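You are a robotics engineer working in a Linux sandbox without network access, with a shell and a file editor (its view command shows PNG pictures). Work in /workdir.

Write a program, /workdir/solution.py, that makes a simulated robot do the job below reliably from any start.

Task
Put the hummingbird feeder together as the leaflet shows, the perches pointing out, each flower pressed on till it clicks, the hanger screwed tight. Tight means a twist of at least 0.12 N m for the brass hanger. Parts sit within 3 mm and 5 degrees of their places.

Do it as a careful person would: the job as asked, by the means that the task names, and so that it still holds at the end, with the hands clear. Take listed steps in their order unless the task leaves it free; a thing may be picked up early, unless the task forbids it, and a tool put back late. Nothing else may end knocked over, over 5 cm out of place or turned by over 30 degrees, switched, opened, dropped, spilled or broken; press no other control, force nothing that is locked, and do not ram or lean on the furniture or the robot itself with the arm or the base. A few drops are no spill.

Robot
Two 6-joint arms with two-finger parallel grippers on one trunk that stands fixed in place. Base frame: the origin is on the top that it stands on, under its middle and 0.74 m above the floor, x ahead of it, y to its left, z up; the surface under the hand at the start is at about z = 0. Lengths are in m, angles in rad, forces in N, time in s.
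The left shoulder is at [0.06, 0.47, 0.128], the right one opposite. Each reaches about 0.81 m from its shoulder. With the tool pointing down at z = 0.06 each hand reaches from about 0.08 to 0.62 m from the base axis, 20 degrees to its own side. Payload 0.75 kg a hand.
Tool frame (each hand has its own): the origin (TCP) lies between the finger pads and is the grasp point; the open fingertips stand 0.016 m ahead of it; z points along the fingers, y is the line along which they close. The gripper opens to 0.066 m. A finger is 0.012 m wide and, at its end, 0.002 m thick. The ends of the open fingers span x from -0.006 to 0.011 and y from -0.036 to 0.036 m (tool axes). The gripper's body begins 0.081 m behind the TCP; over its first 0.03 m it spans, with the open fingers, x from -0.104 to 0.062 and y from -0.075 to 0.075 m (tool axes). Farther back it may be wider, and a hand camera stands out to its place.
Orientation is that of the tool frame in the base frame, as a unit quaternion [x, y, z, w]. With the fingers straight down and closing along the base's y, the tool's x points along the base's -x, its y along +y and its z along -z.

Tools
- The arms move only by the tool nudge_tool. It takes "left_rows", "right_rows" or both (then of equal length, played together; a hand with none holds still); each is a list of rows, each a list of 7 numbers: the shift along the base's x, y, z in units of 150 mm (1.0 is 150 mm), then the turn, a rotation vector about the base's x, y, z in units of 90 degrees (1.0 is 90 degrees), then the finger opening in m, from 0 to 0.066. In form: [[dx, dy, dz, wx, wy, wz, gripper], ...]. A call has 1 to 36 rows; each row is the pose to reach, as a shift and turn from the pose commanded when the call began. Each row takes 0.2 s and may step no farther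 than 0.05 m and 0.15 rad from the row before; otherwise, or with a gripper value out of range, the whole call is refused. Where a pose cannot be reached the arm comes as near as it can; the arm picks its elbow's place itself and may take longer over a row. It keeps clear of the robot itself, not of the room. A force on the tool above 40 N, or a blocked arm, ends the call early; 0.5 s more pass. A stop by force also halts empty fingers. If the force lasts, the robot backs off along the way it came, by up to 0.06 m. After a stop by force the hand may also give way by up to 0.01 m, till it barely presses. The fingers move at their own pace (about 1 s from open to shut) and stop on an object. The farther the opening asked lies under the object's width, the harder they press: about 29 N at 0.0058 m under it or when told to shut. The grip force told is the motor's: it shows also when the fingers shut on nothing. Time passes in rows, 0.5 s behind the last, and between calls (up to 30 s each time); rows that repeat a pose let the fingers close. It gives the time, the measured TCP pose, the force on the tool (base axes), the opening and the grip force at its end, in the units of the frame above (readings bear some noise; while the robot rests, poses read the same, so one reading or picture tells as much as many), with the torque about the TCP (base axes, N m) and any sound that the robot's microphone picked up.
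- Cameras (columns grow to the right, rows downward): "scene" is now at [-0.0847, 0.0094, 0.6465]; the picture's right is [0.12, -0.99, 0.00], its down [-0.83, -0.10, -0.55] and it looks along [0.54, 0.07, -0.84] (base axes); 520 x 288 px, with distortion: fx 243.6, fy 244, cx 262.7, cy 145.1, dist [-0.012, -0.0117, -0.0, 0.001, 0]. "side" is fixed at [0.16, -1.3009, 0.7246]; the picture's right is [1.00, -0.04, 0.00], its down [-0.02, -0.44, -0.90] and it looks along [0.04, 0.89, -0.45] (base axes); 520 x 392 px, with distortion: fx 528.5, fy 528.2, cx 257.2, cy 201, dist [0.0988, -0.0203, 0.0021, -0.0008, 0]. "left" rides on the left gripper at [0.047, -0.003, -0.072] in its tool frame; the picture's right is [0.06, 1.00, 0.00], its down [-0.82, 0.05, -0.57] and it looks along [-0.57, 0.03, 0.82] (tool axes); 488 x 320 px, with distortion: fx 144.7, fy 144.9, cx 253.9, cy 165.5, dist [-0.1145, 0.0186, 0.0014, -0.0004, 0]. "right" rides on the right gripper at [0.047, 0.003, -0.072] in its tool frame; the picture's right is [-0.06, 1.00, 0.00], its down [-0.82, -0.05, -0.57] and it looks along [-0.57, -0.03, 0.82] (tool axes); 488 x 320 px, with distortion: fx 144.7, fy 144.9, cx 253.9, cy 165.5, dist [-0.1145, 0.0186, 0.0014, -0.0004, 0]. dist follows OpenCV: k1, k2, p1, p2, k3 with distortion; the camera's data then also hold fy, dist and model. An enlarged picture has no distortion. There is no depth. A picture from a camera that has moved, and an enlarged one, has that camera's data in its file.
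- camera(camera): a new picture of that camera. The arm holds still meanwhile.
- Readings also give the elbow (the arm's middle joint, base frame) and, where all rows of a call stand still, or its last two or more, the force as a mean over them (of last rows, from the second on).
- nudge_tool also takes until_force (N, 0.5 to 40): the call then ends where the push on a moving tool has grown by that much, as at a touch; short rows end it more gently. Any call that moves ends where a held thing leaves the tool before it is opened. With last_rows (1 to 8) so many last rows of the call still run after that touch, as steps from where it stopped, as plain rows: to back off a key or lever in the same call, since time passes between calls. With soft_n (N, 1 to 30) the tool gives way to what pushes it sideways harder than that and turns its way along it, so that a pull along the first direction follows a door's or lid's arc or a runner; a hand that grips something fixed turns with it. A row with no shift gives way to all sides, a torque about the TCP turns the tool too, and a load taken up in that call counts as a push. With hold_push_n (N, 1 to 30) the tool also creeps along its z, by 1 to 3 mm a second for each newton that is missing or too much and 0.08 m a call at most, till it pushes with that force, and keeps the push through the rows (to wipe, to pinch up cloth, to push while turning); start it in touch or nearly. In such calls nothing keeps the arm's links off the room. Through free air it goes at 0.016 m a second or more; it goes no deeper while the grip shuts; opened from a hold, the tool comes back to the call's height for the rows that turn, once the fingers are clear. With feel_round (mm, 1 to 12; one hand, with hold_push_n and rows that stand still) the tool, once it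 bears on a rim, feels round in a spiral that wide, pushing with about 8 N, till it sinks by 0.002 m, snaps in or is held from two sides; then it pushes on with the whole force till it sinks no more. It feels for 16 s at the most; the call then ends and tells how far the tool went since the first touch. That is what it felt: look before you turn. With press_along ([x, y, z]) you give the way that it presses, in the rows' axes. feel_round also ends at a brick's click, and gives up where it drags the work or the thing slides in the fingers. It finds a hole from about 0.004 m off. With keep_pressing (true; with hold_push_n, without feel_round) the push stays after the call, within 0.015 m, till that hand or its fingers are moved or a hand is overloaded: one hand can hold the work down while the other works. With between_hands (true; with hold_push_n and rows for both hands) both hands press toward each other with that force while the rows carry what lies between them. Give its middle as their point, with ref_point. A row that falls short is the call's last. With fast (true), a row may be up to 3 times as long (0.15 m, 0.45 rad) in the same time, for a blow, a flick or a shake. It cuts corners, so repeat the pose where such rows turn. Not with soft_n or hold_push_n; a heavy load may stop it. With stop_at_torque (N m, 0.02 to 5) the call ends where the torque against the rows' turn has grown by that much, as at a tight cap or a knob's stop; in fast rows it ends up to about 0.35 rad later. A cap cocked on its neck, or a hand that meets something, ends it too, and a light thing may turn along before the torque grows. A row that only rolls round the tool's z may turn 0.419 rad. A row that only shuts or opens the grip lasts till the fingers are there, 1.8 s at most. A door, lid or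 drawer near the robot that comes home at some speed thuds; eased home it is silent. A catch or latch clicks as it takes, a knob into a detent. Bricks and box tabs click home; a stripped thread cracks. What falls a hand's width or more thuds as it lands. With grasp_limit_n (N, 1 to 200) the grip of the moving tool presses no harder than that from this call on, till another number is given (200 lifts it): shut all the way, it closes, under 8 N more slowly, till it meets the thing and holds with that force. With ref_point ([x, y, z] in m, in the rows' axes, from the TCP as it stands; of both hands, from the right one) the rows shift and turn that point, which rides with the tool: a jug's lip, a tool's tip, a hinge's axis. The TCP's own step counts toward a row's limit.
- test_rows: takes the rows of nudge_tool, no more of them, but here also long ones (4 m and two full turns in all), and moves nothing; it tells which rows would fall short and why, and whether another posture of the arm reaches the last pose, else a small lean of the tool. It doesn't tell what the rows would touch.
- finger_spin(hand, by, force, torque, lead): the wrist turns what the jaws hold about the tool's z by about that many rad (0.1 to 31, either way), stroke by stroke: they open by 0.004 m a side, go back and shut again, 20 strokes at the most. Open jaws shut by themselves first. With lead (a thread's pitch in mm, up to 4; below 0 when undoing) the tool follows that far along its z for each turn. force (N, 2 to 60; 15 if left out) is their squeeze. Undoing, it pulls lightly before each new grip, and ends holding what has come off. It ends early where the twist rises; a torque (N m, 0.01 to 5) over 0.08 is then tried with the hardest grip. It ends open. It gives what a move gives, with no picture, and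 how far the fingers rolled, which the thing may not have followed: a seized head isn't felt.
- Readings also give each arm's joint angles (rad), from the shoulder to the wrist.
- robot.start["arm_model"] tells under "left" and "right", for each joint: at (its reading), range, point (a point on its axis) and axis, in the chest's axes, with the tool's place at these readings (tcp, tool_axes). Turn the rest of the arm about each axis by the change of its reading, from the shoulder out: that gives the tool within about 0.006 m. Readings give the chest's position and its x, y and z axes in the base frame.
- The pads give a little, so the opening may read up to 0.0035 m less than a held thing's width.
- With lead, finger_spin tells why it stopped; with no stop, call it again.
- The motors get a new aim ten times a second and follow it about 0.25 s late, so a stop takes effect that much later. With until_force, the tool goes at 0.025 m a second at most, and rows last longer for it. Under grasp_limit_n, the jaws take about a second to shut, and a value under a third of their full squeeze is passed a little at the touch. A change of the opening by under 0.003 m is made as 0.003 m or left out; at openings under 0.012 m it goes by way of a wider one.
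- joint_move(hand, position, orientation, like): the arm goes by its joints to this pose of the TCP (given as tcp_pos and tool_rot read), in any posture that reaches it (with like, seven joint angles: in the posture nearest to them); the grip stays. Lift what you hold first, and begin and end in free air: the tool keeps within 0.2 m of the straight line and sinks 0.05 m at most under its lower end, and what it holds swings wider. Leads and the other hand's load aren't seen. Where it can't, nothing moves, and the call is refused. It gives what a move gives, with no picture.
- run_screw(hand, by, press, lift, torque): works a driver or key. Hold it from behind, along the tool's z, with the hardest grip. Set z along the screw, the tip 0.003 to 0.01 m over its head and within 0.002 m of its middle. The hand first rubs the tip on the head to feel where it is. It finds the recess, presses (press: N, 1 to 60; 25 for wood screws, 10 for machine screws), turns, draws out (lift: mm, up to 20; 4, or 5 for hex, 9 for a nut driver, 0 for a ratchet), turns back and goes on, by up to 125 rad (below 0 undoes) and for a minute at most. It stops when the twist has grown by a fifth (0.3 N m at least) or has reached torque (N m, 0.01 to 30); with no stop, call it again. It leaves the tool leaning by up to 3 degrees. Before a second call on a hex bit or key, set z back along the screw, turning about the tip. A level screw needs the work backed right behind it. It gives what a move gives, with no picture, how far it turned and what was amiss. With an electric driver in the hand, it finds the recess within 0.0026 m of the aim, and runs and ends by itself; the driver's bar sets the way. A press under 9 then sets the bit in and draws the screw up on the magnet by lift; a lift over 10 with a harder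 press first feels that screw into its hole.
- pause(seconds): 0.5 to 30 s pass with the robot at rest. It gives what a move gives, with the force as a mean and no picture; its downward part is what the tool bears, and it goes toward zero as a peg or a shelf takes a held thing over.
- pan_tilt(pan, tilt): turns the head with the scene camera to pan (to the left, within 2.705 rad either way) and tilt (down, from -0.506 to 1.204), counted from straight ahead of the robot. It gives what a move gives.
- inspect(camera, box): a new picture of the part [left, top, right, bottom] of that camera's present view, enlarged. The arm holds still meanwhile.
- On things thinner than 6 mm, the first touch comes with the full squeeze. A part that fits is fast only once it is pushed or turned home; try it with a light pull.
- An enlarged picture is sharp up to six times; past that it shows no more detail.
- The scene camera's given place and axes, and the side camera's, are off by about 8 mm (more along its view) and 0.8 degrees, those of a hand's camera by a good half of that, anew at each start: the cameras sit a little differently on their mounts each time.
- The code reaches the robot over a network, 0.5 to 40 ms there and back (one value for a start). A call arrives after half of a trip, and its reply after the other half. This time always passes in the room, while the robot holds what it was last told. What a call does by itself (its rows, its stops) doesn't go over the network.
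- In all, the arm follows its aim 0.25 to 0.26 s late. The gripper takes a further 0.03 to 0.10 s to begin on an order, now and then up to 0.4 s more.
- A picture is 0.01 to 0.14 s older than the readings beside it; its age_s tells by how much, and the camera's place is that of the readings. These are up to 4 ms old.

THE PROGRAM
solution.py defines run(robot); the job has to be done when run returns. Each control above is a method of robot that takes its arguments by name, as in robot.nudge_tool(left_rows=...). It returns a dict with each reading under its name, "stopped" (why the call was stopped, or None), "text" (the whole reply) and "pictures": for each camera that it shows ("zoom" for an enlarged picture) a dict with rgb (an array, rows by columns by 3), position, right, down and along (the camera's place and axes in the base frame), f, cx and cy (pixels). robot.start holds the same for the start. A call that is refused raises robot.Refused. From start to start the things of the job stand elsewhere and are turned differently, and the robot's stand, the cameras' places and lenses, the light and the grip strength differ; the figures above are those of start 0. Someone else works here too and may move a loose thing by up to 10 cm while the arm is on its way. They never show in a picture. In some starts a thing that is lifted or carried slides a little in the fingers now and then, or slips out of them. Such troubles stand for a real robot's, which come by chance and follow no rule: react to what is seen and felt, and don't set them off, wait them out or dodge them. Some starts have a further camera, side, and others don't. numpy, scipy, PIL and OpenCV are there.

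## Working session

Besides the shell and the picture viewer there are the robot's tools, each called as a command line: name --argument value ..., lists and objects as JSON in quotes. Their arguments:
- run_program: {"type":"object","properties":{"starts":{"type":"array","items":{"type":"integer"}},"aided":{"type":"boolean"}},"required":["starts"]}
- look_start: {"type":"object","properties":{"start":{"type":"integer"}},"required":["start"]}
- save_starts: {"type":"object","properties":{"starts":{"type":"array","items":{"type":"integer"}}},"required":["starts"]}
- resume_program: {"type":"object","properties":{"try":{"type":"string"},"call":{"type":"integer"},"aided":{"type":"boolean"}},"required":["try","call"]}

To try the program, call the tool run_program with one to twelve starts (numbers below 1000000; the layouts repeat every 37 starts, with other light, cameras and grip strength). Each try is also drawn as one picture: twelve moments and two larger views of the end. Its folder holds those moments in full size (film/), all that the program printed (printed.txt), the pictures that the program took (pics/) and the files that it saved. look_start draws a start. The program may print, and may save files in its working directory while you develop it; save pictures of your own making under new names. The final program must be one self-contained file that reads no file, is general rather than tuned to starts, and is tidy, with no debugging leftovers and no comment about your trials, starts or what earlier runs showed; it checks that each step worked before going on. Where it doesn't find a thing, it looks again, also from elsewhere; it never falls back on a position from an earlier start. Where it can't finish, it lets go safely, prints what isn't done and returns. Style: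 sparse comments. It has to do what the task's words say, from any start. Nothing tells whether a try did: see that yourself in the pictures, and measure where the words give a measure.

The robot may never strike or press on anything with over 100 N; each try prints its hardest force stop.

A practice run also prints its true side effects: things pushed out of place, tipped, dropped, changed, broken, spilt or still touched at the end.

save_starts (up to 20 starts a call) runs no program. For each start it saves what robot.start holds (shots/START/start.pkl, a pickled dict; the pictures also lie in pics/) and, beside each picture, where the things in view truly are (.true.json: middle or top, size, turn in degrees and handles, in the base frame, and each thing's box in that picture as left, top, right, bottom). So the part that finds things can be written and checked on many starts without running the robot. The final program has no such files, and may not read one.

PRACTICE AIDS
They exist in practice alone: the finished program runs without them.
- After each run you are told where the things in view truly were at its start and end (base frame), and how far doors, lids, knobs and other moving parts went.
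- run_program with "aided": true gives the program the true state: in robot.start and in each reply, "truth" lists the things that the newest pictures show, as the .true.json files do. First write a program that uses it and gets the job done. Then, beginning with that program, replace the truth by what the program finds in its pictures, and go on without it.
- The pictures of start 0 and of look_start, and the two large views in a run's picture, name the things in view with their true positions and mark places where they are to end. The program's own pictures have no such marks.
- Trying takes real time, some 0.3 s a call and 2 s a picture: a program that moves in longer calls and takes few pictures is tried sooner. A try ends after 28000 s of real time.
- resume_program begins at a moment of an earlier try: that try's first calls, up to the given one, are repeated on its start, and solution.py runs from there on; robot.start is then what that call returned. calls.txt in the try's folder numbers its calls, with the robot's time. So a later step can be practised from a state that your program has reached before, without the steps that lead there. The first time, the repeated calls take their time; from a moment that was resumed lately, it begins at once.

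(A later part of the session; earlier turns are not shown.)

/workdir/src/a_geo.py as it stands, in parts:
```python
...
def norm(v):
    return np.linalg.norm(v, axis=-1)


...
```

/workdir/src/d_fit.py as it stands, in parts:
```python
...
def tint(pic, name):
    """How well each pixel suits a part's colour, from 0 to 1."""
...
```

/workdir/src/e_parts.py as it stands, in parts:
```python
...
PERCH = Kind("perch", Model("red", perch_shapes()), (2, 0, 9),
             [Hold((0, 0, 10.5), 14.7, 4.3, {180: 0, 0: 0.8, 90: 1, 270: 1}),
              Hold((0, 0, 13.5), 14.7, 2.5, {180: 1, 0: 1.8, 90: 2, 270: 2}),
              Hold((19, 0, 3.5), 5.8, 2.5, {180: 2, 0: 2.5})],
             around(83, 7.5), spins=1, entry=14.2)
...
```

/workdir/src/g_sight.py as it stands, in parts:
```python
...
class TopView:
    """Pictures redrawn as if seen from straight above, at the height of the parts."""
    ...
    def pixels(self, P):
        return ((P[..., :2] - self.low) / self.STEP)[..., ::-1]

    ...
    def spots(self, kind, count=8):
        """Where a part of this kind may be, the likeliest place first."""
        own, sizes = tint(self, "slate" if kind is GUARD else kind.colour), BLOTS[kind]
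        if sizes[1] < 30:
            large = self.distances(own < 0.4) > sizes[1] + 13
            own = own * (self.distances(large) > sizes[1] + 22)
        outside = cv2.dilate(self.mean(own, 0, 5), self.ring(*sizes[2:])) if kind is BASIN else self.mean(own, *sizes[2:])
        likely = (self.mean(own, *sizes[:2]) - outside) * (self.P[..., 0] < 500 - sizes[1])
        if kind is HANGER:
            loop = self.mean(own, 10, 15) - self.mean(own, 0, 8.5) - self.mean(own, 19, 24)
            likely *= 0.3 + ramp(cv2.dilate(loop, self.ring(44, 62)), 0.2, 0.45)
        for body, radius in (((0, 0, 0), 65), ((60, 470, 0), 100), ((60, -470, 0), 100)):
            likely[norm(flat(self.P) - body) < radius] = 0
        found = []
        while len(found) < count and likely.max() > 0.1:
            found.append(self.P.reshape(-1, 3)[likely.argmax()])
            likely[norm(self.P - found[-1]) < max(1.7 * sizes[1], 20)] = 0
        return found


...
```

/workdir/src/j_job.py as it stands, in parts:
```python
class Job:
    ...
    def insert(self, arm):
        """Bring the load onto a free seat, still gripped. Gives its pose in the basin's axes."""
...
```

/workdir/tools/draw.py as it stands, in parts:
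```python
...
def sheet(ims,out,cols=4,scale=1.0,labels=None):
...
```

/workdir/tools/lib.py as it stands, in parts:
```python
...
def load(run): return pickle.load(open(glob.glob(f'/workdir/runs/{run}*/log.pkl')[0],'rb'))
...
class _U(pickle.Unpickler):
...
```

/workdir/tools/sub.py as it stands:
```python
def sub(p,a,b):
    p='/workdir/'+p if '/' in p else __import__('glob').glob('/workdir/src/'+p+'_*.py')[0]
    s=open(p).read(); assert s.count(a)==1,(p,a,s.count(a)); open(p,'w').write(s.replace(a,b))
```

```bash
cd /workdir && cat src/j_job.py
```

```text
class Job:
    def __init__(self, robot):
        self.robot, self.arms = robot, [Arm(robot, "left"), Arm(robot, "right")]
        self.basin, self.placed = None, []
        self.leads, self.blanks, self.fumbles = [], [], []
        self.troubles, self.unsure = 0, None
        self.site, self.moves = None, 0

    # What is known of the feeder.

    def feeder(self, loose=()):
        """The model of all that is together, but for the kinds named."""
        model = BASIN.model
        for kind, goal in self.placed:
            model = model if kind in loose else model.plus(kind.model, goal)
        return model

    def mounted(self, kinds, basin):
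        return [(kind.model, basin @ goal) for kind, goal in self.placed if kind in kinds]

    def solid(self, above=0.0):
        if self.basin is None:
            return NOTHING
        P = apply(self.basin, np.vstack([BASIN.points] + [apply(goal, kind.points) for kind, goal in self.placed]))
        return P[P[:, 2] > above]

    def tall(self):
        return self.solid(32)[::2]

    def free_seats(self, kind):
        taken = [goal[:3, 3] for other, goal in self.placed if other is kind]
        return [seat for seat in kind.seats if all(norm(seat[:3, 3] - p) > 20 for p in taken)]

    def use(self, arm):
        for other in self.arms:
            if other is not arm:
                other.park(self.tall())
        return arm

    def arm_for(self, point):
        arms = sorted((arm for arm in self.arms if arm.known), key=lambda arm: norm(flat(point) - arm.shoulder))
        change = self.troubles % 3 == 2 and norm(flat(point) - arms[-1].shoulder) < 540
        return self.use(arms[-1] if change else arms[0])

    # Looking.

    def fit_feeder(self, pic, at=None):
        """The basin's fit in a picture, near its known pose or about a point."""
        model = self.feeder([GASKET])
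        if at is None:
            return follow_basin(pic.behind(*self.mounted([GASKET], self.basin)), model, self.basin)
        return search_basin(pic, model, at, 0 if self.basin is None else bearing(self.basin[:, 0]))

    def feeder_spots(self, top):
        return top.spots(BASIN if self.free_seats(COVER) else COVER, 3)

    def scene_picture(self, P):
        return enlarged(self.robot, "scene", self.eye, self.eye.pixels(P))

    def survey(self):
        """Look over the table with the arms out of the way."""
        self.use(None)
        self.pics = [self.scene_picture([(x + a, y + b, 15) for a in (0, 260) for b in (0, 520)])
                     for x in (20, 250) for y in (-500, 0)]
        self.top, self.seen = TopView(self.pics, *TABLE), self.basin
        for at in self.feeder_spots(self.top):
            fit = self.fit_feeder(self.scene_picture(ball(at, 140)), at)
            if fit.score > 0.5:
                self.seen = fit.W
                if self.basin is None or norm(flat(fit.W[:3, 3] - self.basin[:3, 3])) > 30:
                    self.basin = pose(flat(fit.W[:3, 3]), rot(Z * bearing(fit.W[:, 0])))
                return

    def sweep(self):
        """Pictures of the table from the hands' cameras, for what the head cannot see."""
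        for x, y in ((150, 290), (380, 300), (300, 60), (380, -200), (150, -230)):
            at = np.array([x, y, 15.0])
            arm = self.arm_for(at)
            arm.opening = 66
            arm.travel(arm.facing(at, 340, bearing(arm.shoulder - at)), self.tall())
            yield arm.picture(ball(at, 190)), at

    def loose_spots(self, kind, pics, low, high, basin):
        alike = [other for other in STEPS if {other.colour, kind.colour} in ({kind.colour}, {"yellow", "brass"})]
        rod = [(BASIN.model, basin)] if kind.colour in ("yellow", "brass") and self.free_seats(COVER) else []
        return TopView([pic.behind(*self.mounted(alike, basin), *rod) for pic in pics], low, high).spots(kind)

    def places(self, kind):
        """Where to look for a loose part: first where one was seen, then anew, then from elsewhere."""
        def fresh(spots):
            return [at for at in spots if all(other is not kind or norm(at - p) > 14 for other, p in self.blanks)]

        while self.leads:
            yield self.leads.pop(0)
        self.survey()
        self.leads = fresh(self.loose_spots(kind, self.pics, *TABLE, self.seen))
        self.leads.sort(key=lambda at: sum(norm(flat(at - T[:3, 3])) < 30 for T in self.fumbles) // 2
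                        + (norm(flat(at - self.seen[:3, 3])) < 115))
        while self.leads:
            yield self.leads.pop(0)
        for pic, at in self.sweep():
            yield from fresh(self.loose_spots(kind, [pic], at - 210, at + 210, self.basin))[:3]
        self.blanks = []

    def study(self, arm, kind, at):
        """A close look at a place. Gives the fit of a part of this kind, or None."""
        arm.opening, reach = 66, kind.radius + 45
        arm.travel(arm.facing(at, 185 + 0.8 * kind.radius, bearing(arm.shoulder - at)), self.tall())
        pic = arm.picture(ball(at, reach))
        spots = self.loose_spots(kind, [pic], at - reach - 20, at + reach + 20, self.basin)
        for spot in sorted(spots[:3], key=lambda spot: norm(spot - at))[:1]:
            on_feeder = norm(flat(spot - self.basin[:3, 3])) < 110
            guessed = guesses(pic, kind, spot, (5, 22, 38, 60) if on_feeder else (5,))
            if guessed:
                other = self.second_look(arm, pic, apply(guessed[0][0], kind.mark), kind.radius + 22)
                fit = identify([pic, other], kind, guessed)
                if fit is not None and all(norm(apply(W, kind.mark) - apply(fit.W, kind.mark)) > 13
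                                           for _, W in self.mounted([kind], self.basin)):
                    return fit

    def second_look(self, arm, pic, point, radius):
        """Another picture of a point, from well to one side of the first."""
        sight = pic.place[:3, 3] - point
        for yaw, tilt in ((0, 28), (50, 22), (-50, 22), (0, -33), (100, 15), (-100, 15), (0, 45), (60, -30), (-60, -30)):
            T = arm.facing(point, norm(sight), camera_side(pic.tool) + yaw * DEG, tilt * DEG)
            apart = angle(sight, (T @ arm.mount)[:3, 3] - point)
            if apart > 22 * DEG and arm.lowest(T) > 44 and arm.room(T, self.tall()) > 12 and arm.admits(T):
                arm.travel(T, self.tall())
                break
        return arm.picture(ball(point, radius))

    def find(self, kind):
        for at in self.places(kind):
            arm = self.arm_for(at)
            fit = self.study(arm, kind, at)
            if fit is not None:
                return arm, fit
            self.blanks.append((kind, at))
        raise Trouble(f"no {kind.name} is in sight")

    def locate(self, arm, pic):
        """Take the basin's pose from a picture; if it is not there, search in a wider one."""
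        fit = self.fit_feeder(pic)
        if fit.score < 0.6:
            middle = apply(self.basin, BASIN.mark)
            wide = arm.picture(ball(middle, 240)).behind(*pic.hidden[1:2] if arm.load else ())
            spots = self.feeder_spots(TopView([wide], middle - 220, middle + 220))
            fit = max([fit] + [self.fit_feeder(wide, at) for at in [middle] + spots[:2]], key=worth)
            if fit.score < 0.6:
                raise Trouble("the basin is not where it was")
        self.basin = fit.W
        return fit

    def check_load(self, arm):
        load = arm.load
        if abs(arm.gap - load.hold.width + 1) > 4:
            raise Trouble(f"the {load.kind.name} has left the fingers")
        pic = arm.picture(ball(apply(arm.tool @ load.H, load.kind.mark), min(load.kind.radius, 76) + 4))
        fit = fit_load(pic, load)
        if fit.score < 0.55:
            raise Trouble(f"the {load.kind.name} sits badly in the fingers")
        load.H = inv(pic.tool) @ fit.W

    def seat_of(self, kind, W, seats):
        """The pose on one of these seats that a part has, in the basin's axes, or None."""
        for seat in seats:
            off = difference(self.basin @ seat, W)
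            spin = wrap(bearing((inv(self.basin @ seat) @ W)[:, 0]), 2 * np.pi / kind.spins) if kind.spins < 5 else 0
            lean = angle(W[:3, 2], self.basin[:3, 2])
            if norm(off[:2]) < 2.8 and abs(off[2]) < 5 and abs(spin) < 3.6 * DEG and lean < (4 if kind.radius > 50 else 8) * DEG:
                return seat @ turn(Z * bearing((inv(self.basin @ seat) @ W)[:, 0]))

    def inspect(self, arm, kind, goal):
        """Look at a seat. Gives the pose of the part on it, or None."""
        point = apply(self.basin @ goal, kind.mark)
        arm.opening = 66
        arm.travel(arm.facing(point, 150 + 0.8 * kind.radius, camera_side(arm.tool)), self.tall())
        pic = arm.picture(ball(point, kind.radius + 40))
        self.locate(arm, pic.behind((kind.model, self.basin @ goal)))
        fit = follow_part(pic.behind((self.feeder(), self.basin)), kind, self.basin @ goal)
        seat = min(kind.seats, key=lambda seat: norm(seat[:3, 3] - goal[:3, 3]))
        return self.seat_of(kind, fit.W, [seat]) if fit.score > 0.55 else None

    def confirm(self, kind):
        """Count the part on the seat last worked on, if it sits well. Else that is the next place to look at."""
        arm, goal, snaps = self.unsure
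        found = self.inspect(self.use(arm), kind, goal)
        for _ in range(2):
            if found is not None and kind is FLOWER and arm.snaps == snaps and not self.press_flower(arm, found):
                found = self.inspect(arm, kind, goal)
        self.unsure = None
        if found is None:
            print(f"No {kind.name} sits well on the seat.")
            self.leads = [apply(self.basin @ goal, kind.mark)]
            return False
        self.placed.append((kind, found))
        return True

    # Handling.

    def choose(self, arm, kind, fit, aims):
        """The best grasp that serves the first aim that any grasp serves, and that aim."""
        ranked = ranked_grasps(arm, self.top, fit.pics[0], kind, fit.W)
        solid, barred = NOTHING if kind is BASIN else self.solid(), []

        def like(T, others, degrees):
            return sum(norm(T[:3, 3] - V[:3, 3]) < 15 and norm(twist(T, V)[3:]) < degrees * DEG for V in others)

        ranked.sort(key=lambda entry: entry[0] + 2 * like(entry[2].tool(fit.W), self.fumbles, 22))
        for aim in aims:
            serves = {}
            for _, number, grasp in ranked:
                T = grasp.tool(fit.W)
                if serves.get(number) is False or like(T, barred, 14) or arm.joints_for(T) is None:
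                    continue
                arm.opening = grasp.opening
                if number not in serves:
                    serves[number] = aim(arm, grasp) is not None
                if serves[number] and gripper(grasp.opening).distance(apply(inv(T), solid)) > 0.5:
                    if arm.admits(backed(T, 45), T):
                        return grasp, aim
                    barred.append(T)
        raise Trouble(f"there is no way to take the {kind.name}")

    def pick(self, arm, grasp, W):
        kind, T = grasp.kind, grasp.tool(W)
        self.fumbles.append(T)
        arm.opening = grasp.opening
        back = max(40, 28 - apply(grasp.H, kind.points)[:, 2].min())
        arm.travel(arm.within_reach(backed(T, back)), np.vstack([self.tall(), apply(W, kind.points[::4])]))
        pic = arm.picture(ball(apply(W, kind.mark), kind.radius + 8))
        fit = self.fit_feeder(pic) if kind is BASIN else follow_part(pic, kind, W)
        if fit.score < 0.5:
            raise Trouble(f"the {kind.name} is not where it was")
        if kind is not PERCH:
            moved = pose(fit.W[:3, 3], align(W[:3, 2], fit.W[:3, 2]) @ W[:3, :3])
            grasp = Grasp(kind, grasp.hold, grasp.H @ inv(moved) @ fit.W)
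        T = grasp.tool(fit.W)
        arm.move(backed(T, back - 4), backed(T, 14), step=20)
        arm.settle(backed(T, 14), 0.8, 3)
        arm.move(T, step=5, free=False)
        if arm.miss(T) @ T[:3, 2] > 2:
            arm.move(backed(T, -1), free=False)
            if arm.miss(T) @ T[:3, 2] > grasp.hold.depth + 1.5:
                raise Trouble(f"the fingers do not get round the {kind.name}")
            arm.send([arm.q])
        arm.grip(0)
        if abs(arm.gap - grasp.hold.width + 1) > 3.5:
            raise Trouble(f"the fingers did not get the {kind.name}")
        slid = apply(inv(arm.tool) @ fit.W, grasp.point) - grasp.pads
        grasp.H = pose(slid * [1, 0, 1]) @ grasp.H
        arm.load = grasp
        arm.move(raised(arm.tool, 26), step=9, free=False)
        self.fumbles.pop()

    def release(self, arm):
        arm.opening, arm.load = min(66, arm.gap + 10), None
        arm.send([arm.q, arm.q])
        arm.move(arm.within_reach(backed(arm.tool, 38)), step=13, free=False)

    def touch_down(self, arm, T):
        """Lower the load till the table bears it, and let go."""
        arm.move(raised(T, 8), step=15)
        for height in range(2, -14, -3):
            arm.move(raised(T, height), free=False, step=3)
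            if -arm.miss(T)[2] - height > 3:
                break
        W = arm.tool @ arm.load.H
        self.release(arm)
        return W

    def aside(self, arm, grasp, lying=False):
        return set_down_pose(arm, self.top, grasp, free_spot(arm, self.top, self.basin), self.solid(), lying)

    def put_aside(self, arm, lying=False):
        kind = arm.load.kind
        T = self.aside(arm, arm.load, lying)
        if T is None:
            raise Trouble(f"there is no place to put the {kind.name} down")
        arm.travel(raised(T, 30), self.tall())
        self.leads.insert(0, flat(apply(self.touch_down(arm, T), kind.mark)) + 15 * Z)

    def goal_for(self, arm, grasp):
        return placement(arm, grasp, self.basin, self.free_seats(grasp.kind), self.solid())

    def vantage(self, arm, T):
        """A pose near T from which the camera sees the seat and the feeder past the load."""
        kind, hover, back = arm.load.kind, raised(T, arm.load.kind.clear), -heading(camera_side(T))
        mouth, best = apply(T @ arm.load.H, Z * (kind.entry + 2)), (-1, hover)
        for shift in [back * d for d in (0, 25, 50, 90, 140)] + [np.cross(back, Z) * d for d in (110, -110, 190, -190)]:
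            V = pose(shift) @ hover
            if arm.room(V, self.tall()) > 8 and np.isfinite(arm.strain(V)):
                pic = arm.view(copy.copy(arm.lens), V).behind((kind.model, V @ arm.load.H))
                seen = min(Outline(pic, self.feeder(), self.basin).share, 0.45) + 0.3 * pic.clear(mouth[None])[0]
                if seen - norm(shift) / 900 > best[0] and arm.admits(V):
                    best = (seen - norm(shift) / 900, V)
        return best[1]

    def lower(self, arm, T, offsets):
        """Feel the load down to T. False if it catches on the rim of its seat at each of these offsets."""
        kind = arm.load.kind

        def height():
            return -arm.miss(T)[2]

        for offset in offsets:
            aim = pose(rot(Z * camera_side(T)) @ (*offset, 0)) @ T
            arm.move(raised(aim, kind.entry + 3.5), step=12)
            arm.settle(raised(aim, kind.entry + 3.5), 0.5)
            for depth in (2.5, 6):
                arm.move(raised(aim, kind.entry - depth), step=2, free=False)
            if height() < kind.entry - 3:
                return True
            arm.move(raised(aim, kind.entry + 3.5), free=False)
        return False

    def seat(self, arm, T):
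        """Push the load home. From here on it is never lifted unseen, for it may have snapped fast."""
        arm.load = None
        arm.move(raised(T, 1), step=4, free=False)
        arm.move(raised(T, -3), step=2, free=False)
        for force in (8, 13):
            if -arm.miss(T)[2] > 2:
                arm.press(force)

    def press_flower(self, arm, goal):
        """Bear on the flower's top with the fingertips till it snaps."""
        top, snaps = apply(self.basin @ goal, 22 * Z), arm.snaps
        poses = (downward(top, bearing(top - self.basin[:3, 3]) + yaw * DEG) @ pose(-TIPS) for yaw in (0, 180, 30, -30))
        T = min((arm.within_reach(raised(T, 30), top) for T in poses), key=lambda T: angle(T[:3, 2], -Z) + arm.strain(T) / 4)
        T = pose(top - apply(T, TIPS)) @ T
        arm.opening = 16
        arm.travel(raised(T, 25), self.tall())
        arm.move(raised(T, 6), step=10)
        arm.settle(raised(T, 6), 1.0, 3)
        arm.move(raised(T, -3), step=3, free=False)
        for force in (8, 14, 19, 23, 27, 30):
            if arm.snaps == snaps and arm.force[2] < 36:
                arm.press(force)
        self.release(arm)
        return arm.snaps > snaps

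    def insert(self, arm):
        """Bring the load onto a free seat, still gripped. Gives its pose in the basin's axes."""
        kind = arm.load.kind
        taps = [[(0, 0), (0, 0)], [(0.8, 0), (-0.8, 0)], [(0, 0.8), (0, -0.8)], [(1.5, 0), (-1.5, 0), (0, 0)]]
        for _ in range(len(taps) + 2):
            goal = self.goal_for(arm, arm.load)
            if goal is None or not taps:
                break
            planned = self.basin @ goal @ inv(arm.load.H)
            arm.travel(self.vantage(arm, planned), self.tall())
            self.check_load(arm)
            near = apply(self.basin, goal[:3, 3] * [0.5, 0.5, 0] + 30 * Z)
            self.locate(arm, arm.picture(ball(near, 95)).behind((kind.model, arm.tool @ arm.load.H)))
            T = self.basin @ goal @ inv(arm.load.H)
            if norm(twist(planned, T)[:3]) > 15 or norm(twist(planned, T)[3:]) > 8 * DEG:
                continue
            arm.travel(raised(T, kind.clear), self.tall())
            if kind.clear > kind.entry + 40:
                arm.settle(raised(T, kind.clear), 1.0, 2)
            self.unsure = (arm, goal, arm.snaps)
            if self.lower(arm, T, taps.pop(0)):
                return goal, T
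            arm.move(raised(T, kind.clear), step=15)
        raise Trouble(f"the {kind.name} does not go onto its seat")

    def fit_one(self, kind):
        """One go at putting a part on. If it lies badly for that, it is only laid out better."""
        if self.unsure:
            self.survey()
            if self.confirm(kind):
                return
        self.site_basin()
        arm, fit = self.find(kind)
        seated = self.seat_of(kind, fit.W, self.free_seats(kind))
        if seated is not None and kind is not HANGER:
            self.unsure = (arm, seated, arm.snaps)
            if self.confirm(kind):
                return
        grasp, aim = self.choose(arm, kind, fit, [self.goal_for, self.aside])
        self.pick(arm, grasp, fit.W)
        if aim == self.aside:
            self.check_load(arm)
            return self.put_aside(arm)
        goal, T = self.insert(arm)
        if kind is HANGER:
            return self.screw(arm, goal, T)
        self.seat(arm, T)
        self.release(arm)
        self.confirm(kind)

    def recover(self):
        """Put down what a hand still holds and get both hands clear."""
        for arm in self.arms:
            if arm.load and arm.gap > 3:
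                try:
                    arm.move(arm.within_reach(raised(arm.tool, arm.load.kind.clear)), free=False, step=15)
                    self.put_aside(arm)
                except Trouble:
                    self.release(arm)
            elif not arm.parked:
                self.release(arm)

    def persist(self, done, action, tries):
        for _ in range(tries):
            if done():
                return
            try:
                action()
            except Trouble as trouble:
                print("Trying again:", trouble)
                self.troubles, self.leads = self.troubles + 1, []
                self.recover()
        if not done():
            raise Trouble("too many attempts have failed")

    # The steps.

    def learn_arm(self):
        """Calibrate one more arm, the nearer to the basin first."""
        if any(arm.known for arm in self.arms):
            self.site_basin()
        self.basin = None
        self.survey()
        if self.basin is None:
            raise Trouble("the basin is not in sight")
        arm = min((arm for arm in self.arms if not arm.known), key=lambda arm: norm(self.basin[:3, 3] - arm.shoulder))
        self.basin = calibrate(self.use(arm), self.basin)

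    def site_basin(self):
        """Carry the basin to a better place, if there is one and the cover is not yet on."""
        stayed = self.site is not None and norm(flat(self.basin[:3, 3] - self.site)) < 25
        if stayed or self.moves == 4 or not self.free_seats(COVER):
            return
        self.survey()
        bare = TopView([pic.behind(*self.mounted(STEPS, self.seen)) for pic in self.pics], *TABLE)
        site = basin_site(self.arms, bare, self.seen)
        if site is not None:
            self.moves += 1
            arm, middle = self.arm_for(self.basin[:3, 3]), apply(self.basin, BASIN.mark)
            arm.travel(arm.facing(middle, 260, bearing(arm.shoulder - middle)), self.tall())
            fit = self.locate(arm, arm.picture(ball(middle, 120)))
            grasp, _ = self.choose(arm, BASIN, fit, [lambda arm, grasp: arm.joints_for(raised(site @ inv(grasp.H), 45))])
            self.pick(arm, grasp, fit.W)
            T = site @ inv(arm.load.H)
            arm.move(raised(arm.tool, 12), raised(T, 38), step=20)
            self.basin = self.touch_down(arm, T)
        self.site = self.basin[:3, 3]

    def free_hanger(self):
        """Lay the hanger elsewhere if it touches a part that is needed before it."""
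        arm, fit = self.find(HANGER)
        pic, near = fit.pics[0], (apply(fit.W, HANGER.points)[:, None] + ball(0, 4)).reshape(-1, 3)
        others = np.max([tint(pic, kind.colour) for kind in (PERCH, GASKET, MOAT)], 0)
        if (sample(others, pic.pixels(near)[None, ::3]) > 0.6).mean() > 0.002:
            lay = functools.partial(self.aside, lying=True)
            self.pick(arm, self.choose(arm, HANGER, fit, [lay])[0], fit.W)
            self.check_load(arm)
            self.put_aside(arm, lying=True)

    def prepare(self):
        self.use(None)
        self.robot.pan_tilt(pan=0.0, tilt=1.05)
        self.eye = Picture(self.robot.camera(camera="scene")["pictures"]["scene"])
        self.persist(lambda: all(arm.known for arm in self.arms), self.learn_arm, 9)

    def step(self, kind):
        self.leads = []
        self.persist(lambda: not self.free_seats(kind), lambda: self.fit_one(kind), 3 * len(kind.seats) + 6)
```

```bash
cd /workdir && cat tools/dev.py tools/b.sh tools/build.py tools/dbg.py tools/lib.py tools/sub.py; echo ------; cat scratch/exp_main.py; echo -----; cat scratch/bench.py; ls runs scratch
```

```text
import pickle, time, os, glob, io, sys, traceback
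np.set_printoptions(precision=1,suppress=True,linewidth=200)
exec(open('/workdir/tools/draw.py').read())
class Spy:
    def __init__(s,robot): s.r=robot; s.start=robot.start; s.Refused=robot.Refused; s.n=0; s.t=robot.start['t']; s.last=robot.start; s.truth={}; s.tests=0
    def __getattr__(s,k):
        f=getattr(s.r,k)
        def call(**kw):
            r=f(**kw); s.n+=1
            if 't' in r: s.t=r['t']; s.last=r
            if 'truth' in r and k in('inspect','camera'): s.truth=r['truth']
            if k=='test_rows': s.tests+=1; return r
            for line in r['text'].split('\n'):
                if line.strip() and 'stops so far' not in line and k not in('inspect','camera') and not re.match(r'(left|right)_(tcp|tool|contact|torque|finger|joint|elbow|mean)|t:|chest|head|picture|zoom|scene|truth|(left|right) joints allow',line): log('   >>',k,line[:400])
            return r
        return call
_print=print
def print(*a,**k):
    _print(*a,file=open('log.txt','a'))
    if re.search('Trying|CHECKPOINT|No |SHORT|RESULT|not done|Done',' '.join(map(str,a))): _print(' '.join(map(str,a))[:150],flush=True)
def log(*a): print('[%4d %5.0f]'%(SPY.n,SPY.t),*a)
class _P(pickle.Pickler):
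    def persistent_id(s,o):
        if isinstance(o,Spy): return 'robot'
        if isinstance(o,Kind): return [k for k,v in globals().items() if v is o][0]
        if isinstance(o,type) and o.__name__ in globals() and globals()[o.__name__] is o and o.__module__==Spy.__module__: return o.__name__
class _U(pickle.Unpickler):
    def persistent_load(s,k): return SPY if k=='robot' else globals()[k]
def dump(name,*things):
    os.makedirs('dbg',exist_ok=True); _P(open('dbg/'+name+'.pkl','wb')).dump(things)
def checkpoint(state,name):
    os.makedirs('/workdir/scratch/ck',exist_ok=True)
    r=SPY.pause(seconds=0.5)
    _P(open('/workdir/scratch/ck/%.1f_%s.pkl'%(SPY.t,'_'.join(map(str,r['left_tcp_pos']))),'wb')).dump((state,name,SPY.n))
    log('CHECKPOINT',name,'call',SPY.n,'t',SPY.t)
def restore():
    if SPY.start['t']==0: return None,None
    key=np.r_[SPY.t/100,SPY.start['left_tcp_pos']]
    def far(f):
        v=np.array(list(map(float,os.path.basename(f)[:-4].split('_')))); v[0]/=100
        return np.linalg.norm(v-key)
    f=min(glob.glob('/workdir/scratch/ck/*.pkl'),key=far); print('restore',f,far(f))
    state,name,SPY.n=_U(open(f,'rb')).load()
    for arm in state.arms: q=arm.q; arm.note(SPY.start); arm.aim+=arm.q-q
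    return state,name
NSHOW=[0]
def show(pic,tag,*fits):
    os.makedirs('dbg',exist_ok=True); im=pic.rgb.copy()
    for model,W in fits:
        try: draw(pic,model,W,1,im)
        except Exception: pass
    NSHOW[0]+=1; Image.fromarray(im).save('dbg/%03d_%s.jpg'%(NSHOW[0],tag.replace(' ','')),quality=92); return '#%d'%NSHOW[0]
def keep(tag,*things):
    things=list(things)
    for k,p in enumerate(things):
        if isinstance(p,Picture): p=things[k]=copy.copy(p); p.smooth=None; p.tints={}
    dump('%03d_%s'%(NSHOW[0],tag.replace(' ','')),*things)
def fmt(W): return '%s tilt %.0f@%.0f yaw %.0f'%(W[:3,3],angle(W[:3,2],Z)/DEG,bearing(W[:,2])/DEG,bearing(W[:,0])/DEG)
def rel(A,B): return difference(A,B)/np.r_[1,1,1,DEG,DEG,DEG]
def ffmt(f): return 'score %.2f/%.2f share %.2f'%(f.score,f.inner,f.share)
def after(owner,name):
    def deco(g):
        f=getattr(owner,name) if owner else globals()[name]
        def h(*a,**k):
            t=time.process_time(); r=f(*a,**k); g(r,*a,**k)
            if time.process_time()-t>4 and not owner: log('   slow',name,'%.1f'%(time.process_time()-t))
            return r
        setattr(owner,name,h) if owner else globals().__setitem__(name,h)
    return deco
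def spy(robot):
    global SPY
    SPY=Spy(robot); return SPY
def truth_near(p,name):
    T=[t for t in (SPY.truth.get('things',[]) if isinstance(SPY.truth,dict) else SPY.truth) if name in t['name']]
    return min(T,key=lambda t:norm(np.array(t['centre'])*1000-p)) if T else None
@after(None,'identify')
def _(f,pics,kind,guessed):
    t=f and truth_near(apply(f.W,kind.mark),kind.name.split()[-1])
    log('identify',kind.name,*[show(pic,'id_'+kind.name,*([(kind.model,f.W)] if f else [])) for pic in pics],*((ffmt(f),fmt(f.W)) if f else ('NONE',)),*(('TRUE',np.array(t['centre'])*1000,t['foot_top_z'],t['tilt']) if t else ())); keep('id',*pics,kind,GUESS[0],t)
GUESS=[None]
@after(None,'guesses')
def _(g,pic,kind,at,floors):
    GUESS[0]=(at,floors)
    if not g: log('no guess',kind.name,at[:2],show(pic,'no_'+kind.name)); keep('no',pic,kind,at,floors)
@after(Arm,'send')
def _(r,arm,aims,**k):
    if r: log('   SHORT',r[:20],'wanted',np.array(aims[-1])*100,'q',arm.q*100,'slack',round(min(arm.chain.slack(q) for q in aims)))
@after(None,'follow_part')
def _(f,pic,kind,W):
    log('  follow',kind.name,show(pic,'fo_'+kind.name,(kind.model,f.W)),ffmt(f),rel(W,f.W)); keep('fo',pic,kind,W)
@after(None,'fit_load')
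def _(f,pic,load):
    d=twist(load.H,inv(pic.tool)@f.W)
    log('  held',show(pic,'held_'+load.kind.name,(f.model,f.W)),ffmt(f),'hold moved',apply(inv(pic.tool)@f.W,load.point)-apply(load.H,load.point),d[3:]/DEG); keep('held',pic,load)
@after(Job,'fit_feeder')
def _(f,job,pic,at=None):
    log('  feeder',show(pic,'feeder',(f.model,f.W)),ffmt(f),fmt(f.W) if job.basin is None or at is not None else rel(job.basin,f.W)); keep('feeder',pic,job.basin,job.placed,at)
@after(None,'sight_basin')
def _(f,pic,basin,sure): show(pic,'cal',(f.model,f.W)); f.score<0.75 and log('  cal view',NSHOW,ffmt(f))
@after(None,'solve_offsets')
def _(r,arm,sights,guess): arm.dev=r[1]
@after(None,'calibrate')
def _(B,arm,guess): log('calibrated',arm.hand,arm.offsets/DEG,fmt(B),'misfits',arm.dev,'mount',rel(arm.told_mount,arm.mount))
@after(Job,'survey')
def _(r,job):
    os.makedirs('dbg',exist_ok=True); NSHOW[0]+=1; Image.fromarray(job.top.smooth[::-1,::-1].astype(np.uint8)).save('dbg/%03d_top.jpg'%NSHOW[0],quality=92); keep('top',*job.pics,job.seen); log('survey #%d'%NSHOW[0])
@after(Job,'choose')
def _(r,job,arm,kind,fit,aims):
    g=r[0]; T=g.tool(fit.W); log('  grasp',arm.hand,getattr(r[1],'__name__','lay'),'width',g.hold.width,'pitch %.0f tilt %.0f side %.0f skew'%(angle(g.H[:3,2],-Z)/DEG,angle(T[:3,2],-Z)/DEG,camera_side(T)/DEG),rotvec(g.skew)/DEG,'tests',SPY.tests)
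@after(Job,'pick')
def _(r,job,arm,grasp,W): log('  picked gap',arm.gap,'force',arm.reply[arm.hand+'_finger_force'])
@after(Job,'vantage')
def _(V,job,arm,T): log('  vantage',(V[:3,3]-T[:3,3]),'tilt %.0f side %.0f'%(angle(T[:3,2],-Z)/DEG,camera_side(T)/DEG),'at',T[:3,3])
@after(Job,'touch_down')
def _(W,job,arm,T): log('  set down',fmt(W))
@after(None,'basin_site')
def _(W,arms,top,seen): log('site',fmt(seen),'->',W is not None and fmt(W))
TRACK=[None]
@after(Arm,'follow')
def _(r,arm,path,free=True):
    if TRACK[0] is not None: TRACK[1].append('%s%s'%('' if free else '!',-arm.miss(TRACK[0]))+('' if free else 'F%.0f'%arm.force[2]))
def tracked(name,pos):
    f=getattr(Job,name)
    def h(job,*a):
        TRACK[:]=[a[pos],[]]
        try: r=f(job,*a); return r
        finally: log('  '+name,' '.join(TRACK[1])); TRACK[:]=[None]
    setattr(Job,name,h)
tracked('lower',1); tracked('seat',1)
@after(Job,'press_flower')
def _(r,job,arm,goal): log('  pressed',r)
@after(Arm,'press')
def _(r,arm,force): TRACK[0] is None and log('   press',force,arm.tool[:3,3],arm.force)
def side_shot(P,r,tag,cam='side'):
    if cam in SPY.start['pictures']:
        lens=Picture(SPY.start['pictures'][cam]); pic=enlarged(SPY,cam,lens,lens.pixels(ball(np.array(P),r))); return show(pic,tag)
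LIMIT=[7]
_recover=Job.recover
def recover(job):
    if job.troubles>LIMIT[0]: raise SystemExit('too many troubles')
    _recover(job)
Job.recover=recover
@after(Job,'confirm')
def _(r,job,kind):
    log('  confirm',kind.name,r,'real %.0f'%(time.time()-T0)); job.troubles+=not r
    if job.troubles>LIMIT[0]: raise SystemExit('too many troubles')
T0=time.time()
def judge():
    r=SPY.camera(camera='scene'); T=r.get('truth')
    if not T: return
    T=T['things'] if isinstance(T,dict) else T
    b=[t for t in T if 'nectar' in t['name']][0]
    for t in T:
        d=(np.array(t['centre'])-b['centre'])*1000
        if norm(flat(d))<130: log('TRUTH',t['name'],'r %.1f at %.1f z %.0f'%(norm(flat(d)),wrap(bearing(d)-(b['yaw']+45)*DEG,np.pi/2)/DEG,t['centre'][2]*1000),t['foot_top_z'],'yaw',wrap(t['yaw']-b['yaw']-45,90),'tilt',t['tilt'])
cd /workdir && python3 tools/build.py src/[a-y]_*.py tools/dev.py "$@" && python3 -m py_compile solution.py && date
import sys,glob,re
def source(files):
    return '\n\n'.join(open(f).read() for f in files)
if __name__=='__main__':
    open('/workdir/solution.py','w').write(source(sys.argv[1:]))
import sys,glob
from PIL import Image, ImageDraw
run=sys.argv[1]; a,b=(int(v) for v in sys.argv[2].split('-')); cols=int(sys.argv[3]) if len(sys.argv)>3 else 4; scale=float(sys.argv[4]) if len(sys.argv)>4 else 0.8
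fs=[f for f in sorted(glob.glob(f'/workdir/runs/{run}*/dbg/*.jpg')) if a<=int(f.split('/')[-1][:3])<=b and (len(sys.argv)<6 or sys.argv[5] in f)]
w,h=int(490*scale),int(322*scale)
M=Image.new('RGB',(w*cols,h*((len(fs)+cols-1)//cols))); d=ImageDraw.Draw(M)
for k,f in enumerate(fs):
    i=Image.open(f); s=min(w/i.width,h/i.height); M.paste(i.resize((int(i.width*s),int(i.height*s)),Image.LANCZOS),((k%cols)*w,(k//cols)*h)); d.text(((k%cols)*w+2,(k//cols)*h+2),f.split('/')[-1][:-4],fill=(255,0,255))
M.save('/workdir/scratch/a.png'); print(len(fs))
import glob,pickle,sys
for _f in sorted(glob.glob('/workdir/src/[a-y]_*.py')):
    exec(compile(open(_f).read(),_f,'exec'))
np.set_printoptions(precision=2,suppress=True,linewidth=200)
exec(open('/workdir/tools/draw.py').read())
def load(run): return pickle.load(open(glob.glob(f'/workdir/runs/{run}*/log.pkl')[0],'rb'))
def load_ck(pattern):
    class U(pickle.Unpickler):
        def persistent_load(s,k): return None if k=='robot' else globals()[k]
    return U(open(glob.glob('/workdir/scratch/ck/'+pattern+'*')[0],'rb')).load()[0]
class _U(pickle.Unpickler):
    def persistent_load(s,k): return None if k=='robot' else globals()[k]
def ld(run,n):
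    things=_U(open(glob.glob(f'/workdir/runs/{run}*/dbg/{n:03d}_*.pkl')[0],'rb')).load()
    for p in things:
        if isinstance(p,Picture): p.smooth=cv2.GaussianBlur(p.rgb.astype(np.float32),(0,0),0.7)
    return things
def sub(p,a,b):
    p='/workdir/'+p if '/' in p else __import__('glob').glob('/workdir/src/'+p+'_*.py')[0]
    s=open(p).read(); assert s.count(a)==1,(p,a,s.count(a)); open(p,'w').write(s.replace(a,b))
------
def click(job,arm,goal,T):
    arm.move(raised(T,5),step=4,free=False)
    for z in (2,-1):
        arm.move(raised(T,z),free=False); log('   z',z,-arm.miss(T),arm.force,arm.clicks)
    for F in (6,10,14,18,22,26,30):
        if arm.clicks: break
        arm.press(F); log('   F',F,-arm.miss(T),arm.force,arm.clicks)
    arm.clicks=0
    side_shot(T[:3,3],50,'click')
Job.click=click
def run(robot):
    robot=spy(robot); job=Job(robot)
    job.prepare(); job.free_hanger(); job.use(None); checkpoint(job,"prepared")
    for kind in STEPS[:-1]:
        job.step(kind); job.use(None); checkpoint(job,kind.name); judge()
-----
exec(open('/workdir/tools/lib.py').read())
import time,os,multiprocessing as mp
cv2.setNumThreads(1)
CEN={'perch':(13.5,0,8),'bee guard':(0,0,12.5),'flower':(0,0,11),'ant moat':(0,0,12.5),'hanger':(0,0,30)}
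def one(f):
    run=f.split('/')[3]; n=int(os.path.basename(f)[:3]); pic,other,kind,at,t,basin=ld(run+'/',n) if 0 else _U(open(f,'rb')).load()
    if sys.argv[1] not in kind.name and sys.argv[1]!='all': return
    for p in (pic,other): p.smooth=cv2.GaussianBlur(p.rgb.astype(np.float32),(0,0),0.7)
    t0=time.process_time(); reach=kind.radius+45
    spots=TopView([pic],at-reach-20,at+reach+20).spots(kind)
    fit=None
    if spots:
        spot=sorted(spots[:3],key=lambda s:norm(s-at))[0]
        g=guesses(pic,kind,spot,(5,)); fit=identify([pic,other],kind,g) if g else None
    dt=time.process_time()-t0
    if fit is None: s='NONE'; bad=True; d=None
    else:
        tilt=angle(fit.W[:3,2],Z)/DEG; d=apply(fit.W,CEN[kind.name])-np.array(t['centre'])*1000 if t else np.zeros(3)
        dtilt=tilt-t['tilt'] if t else 0
        bad=norm(d[:2])>7 or abs(d[2])>4.5 or abs(dtilt)>5 or fit.score<0.78
        s='score %.2f/%.2f d %s dtilt %.0f tilt %.0f low %.1f'%(fit.score,fit.inner,d,dtilt,tilt,kind.lowest(fit.W))
    ims=[draw(p,kind.model,fit.W) if fit else p.rgb for p in (pic,other)]
    return run[4:],n,kind.name,bad,s,dt,ims,d,(t or {}).get('tilt'),fit and fit.score
fs=sorted(glob.glob('/workdir/runs/025_*/dbg/*_data.pkl'))
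with mp.Pool(2) as P: R=[r for r in P.map(one,fs,1) if r]
ims=[];lab=[]
for r in R:
    if r[3] or (len(sys.argv)>2): print(*r[:3],r[4],'true tilt',r[8],'%.1fs'%r[5]); ims+=r[6]; lab+=['%s %d'%r[:2]]*2
for k in CEN:
    D=np.array([r[7] for r in R if r[2]==k and not r[3]])
    if len(D): print(k,len(D),'/',sum(r[2]==k for r in R),'mean',D.mean(0),'sd',D.std(0),'time %.1f'%np.mean([r[5] for r in R if r[2]==k]),'score %.2f'%np.mean([r[9] for r in R if r[2]==k and not r[3]]))
if ims: sheet(ims[:24],'/workdir/scratch/a.png',6,0.6,lab)
runs:
002_start1
003_start0
004_start0
005_start0
006_start0
007_start0
008_start0
009_start0
010_start0
011_start0
012_start0
013_start0
014_start0
015_start0
016_start0
017_start0
018_start0
019_start0
020_start0
021_start0
022_start1
022_start10
022_start11
022_start12
022_start2
022_start3
022_start4
022_start5
022_start6
022_start7
022_start8
022_start9
023_start0
023_start1
023_start2
023_start3
024_start0
024_start1
024_start2
024_start3
025_start1
025_start10
025_start11
025_start15
025_start17
025_start18
025_start3
025_start9

scratch:
a.png
an1.py
b.png
base.py
basin_views.pkl
basin_views2.pkl
basin_views3.pkl
bench.py
c.png
ck
dev_arm.py
exp.py
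exp_data.py
exp_keep.py
exp_keep2.py
exp_main.py
exp_survey.py
fit_arm.py
fit_basin.py
fit_basin2.py
fit_basin3.py
fit_fing.py
fit_fing2.py
fit_parts.py
k1.py
k2.py
k3.py
keepS.pkl
o.txt
p1.py
p2.py
p3.py
t1.py
t10.py
t11.py
t12.py
t13.py
t14.py
t15.py
t2.py
t3.py
t4.py
t5.py
t6.py
t7.py
t8.py
t9.py
tops.pkl
```

```bash
cd /workdir && cat scratch/exp_data.py && cat tools/draw.py && python3 - <<'E'
import sys; sys.path.insert(0,'tools')
from sub import sub
sub('g',"likely[norm(self.P - found[-1]) < max(1.7 * sizes[1], 20)] = 0","likely[norm(self.P - found[-1]) < (42 if kind is PERCH else max(1.7 * sizes[1], 20))] = 0")
sub('scratch/bench.py',"bad=norm(d[:2])>7 or","bad=norm(d[:2])>11 or")
E
time OMP_NUM_THREADS=1 python3 scratch/bench.py perch
```

```text
def run(robot):
    robot=spy(robot); job=Job(robot); job.moves=4
    job.prepare(); job.survey()
    T=SPY.camera(camera='scene')['truth']; T=T['things'] if isinstance(T,dict) else T
    kinds={'perch':PERCH,'guard':GUARD,'flower':FLOWER,'moat':MOAT}
    items=[(kinds[t['name'].split()[-1]],np.array(t['centre'])*1000,t) for t in T if t['name'].split()[-1] in kinds]
    items+=[(HANGER,job.loose_spots(HANGER,job.pics,*TABLE,job.seen)[0],None)]
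    rng=np.random.default_rng(1)
    for kind,at,t in sorted(items,key=lambda i:-i[1][1]):
        try:
            at=flat(at+rng.normal(0,4,3))+15*Z; arm=job.arm_for(at); arm.opening,reach=66,kind.radius+45
            arm.travel(arm.facing(at,185+0.8*kind.radius,bearing(arm.shoulder-at)),job.tall())
            pic=arm.picture(ball(at,reach)); other=job.second_look(arm,pic,at,kind.radius+22)
            if t: t=truth_near(at,t['name']) or t
            NSHOW[0]+=1; keep('data',pic,other,kind,at,t,job.basin)
        except Trouble as e: print('Trying',e)
from PIL import Image
def sheet(ims,out,cols=4,scale=1.0,labels=None):
    ims=[cv2.resize(np.ascontiguousarray(i),None,fx=scale,fy=scale,interpolation=cv2.INTER_CUBIC if scale>1 else cv2.INTER_AREA) for i in ims]
    w=max(i.shape[1] for i in ims);h=max(i.shape[0] for i in ims)
    M=np.zeros((h*((len(ims)+cols-1)//cols),w*cols,3),np.uint8)
    for k,i in enumerate(ims):
        y,x=(k//cols)*h,(k%cols)*w
        M[y:y+i.shape[0],x:x+i.shape[1]]=i
        cv2.putText(M,str(labels[k] if labels else k),(x+2,y+12),cv2.FONT_HERSHEY_SIMPLEX,0.45,(255,0,255),1)
    Image.fromarray(M).save(out)
def draw(pic,model,W,scale=1,im=None,col=(0,255,0)):
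    if im is None: im=cv2.resize(pic.rgb,None,fx=scale,fy=scale,interpolation=cv2.INTER_CUBIC)
    l=Outline(pic,model,W,spacing=5)
    for (u,v),o in zip(l.uv,l.outer):
        cv2.circle(im,(int(round(((u+.5)*scale-.5)*16)),int(round(((v+.5)*scale-.5)*16))),10,(0,0,255) if o else col,-1,cv2.LINE_AA,4)
    return im
start1 25 perch score 0.86/0.73 d [0.73 3.18 1.33] dtilt 7 tilt 32 low -0.2 true tilt 25 1.4s
start10 34 perch score 0.68/0.32 d [-21.55  10.37  14.71] dtilt 75 tilt 75 low 10.8 true tilt 0 1.2s
start11 25 perch NONE true tilt 0 1.5s
perch 29 / 32 mean [0.51 1.92 0.11] sd [4.7  2.28 0.88] time 1.7 score 0.94
real	0m29.055s
user	0m55.660s
sys	0m0.287s
```

View /workdir/scratch/a.png

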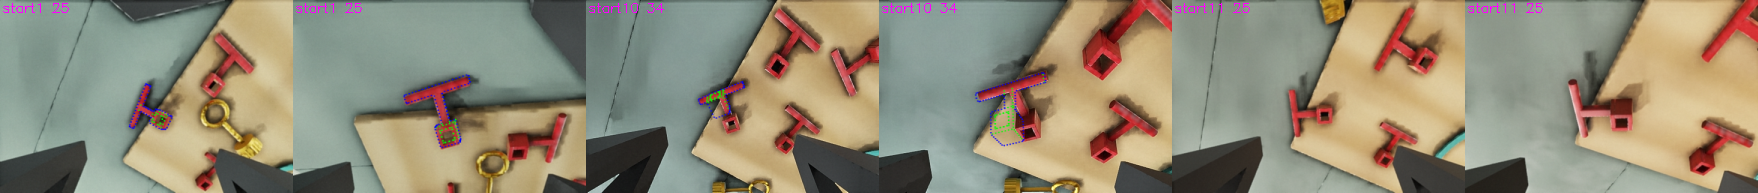

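```bash
cd /workdir && cat > scratch/t1.py <<'E'
exec(open('/workdir/tools/lib.py').read())
ims=[]
for run,n in (('025_start1/',25),('025_start10/',34),('025_start11/',25)):
    pic,other,kind,at,t,basin=_U(open(glob.glob(f'/workdir/runs/{run}dbg/{n:03d}_*.pkl')[0],'rb')).load()
    for p in (pic,other): p.smooth=cv2.GaussianBlur(p.rgb.astype(np.float32),(0,0),0.7)
    reach=kind.radius+45
    top=TopView([pic],at-reach-20,at+reach+20); spots=top.spots(kind)
    im=pic.rgb.copy()
    for k,s in enumerate(spots):
        u,v=pic.pixels(s)[0]; cv2.putText(im,str(k),(int(u),int(v)),0,0.5,(0,255,0),1); cv2.circle(im,(int(u),int(v)),2,(0,255,0),-1)
    ims+=[im,np.repeat((tint(pic,'red')*255).astype(np.uint8)[...,None],3,2)]
sheet(ims,'/workdir/scratch/a.png',2,1.5)
E
python3 scratch/t1.py
```

```text
(no output)
```

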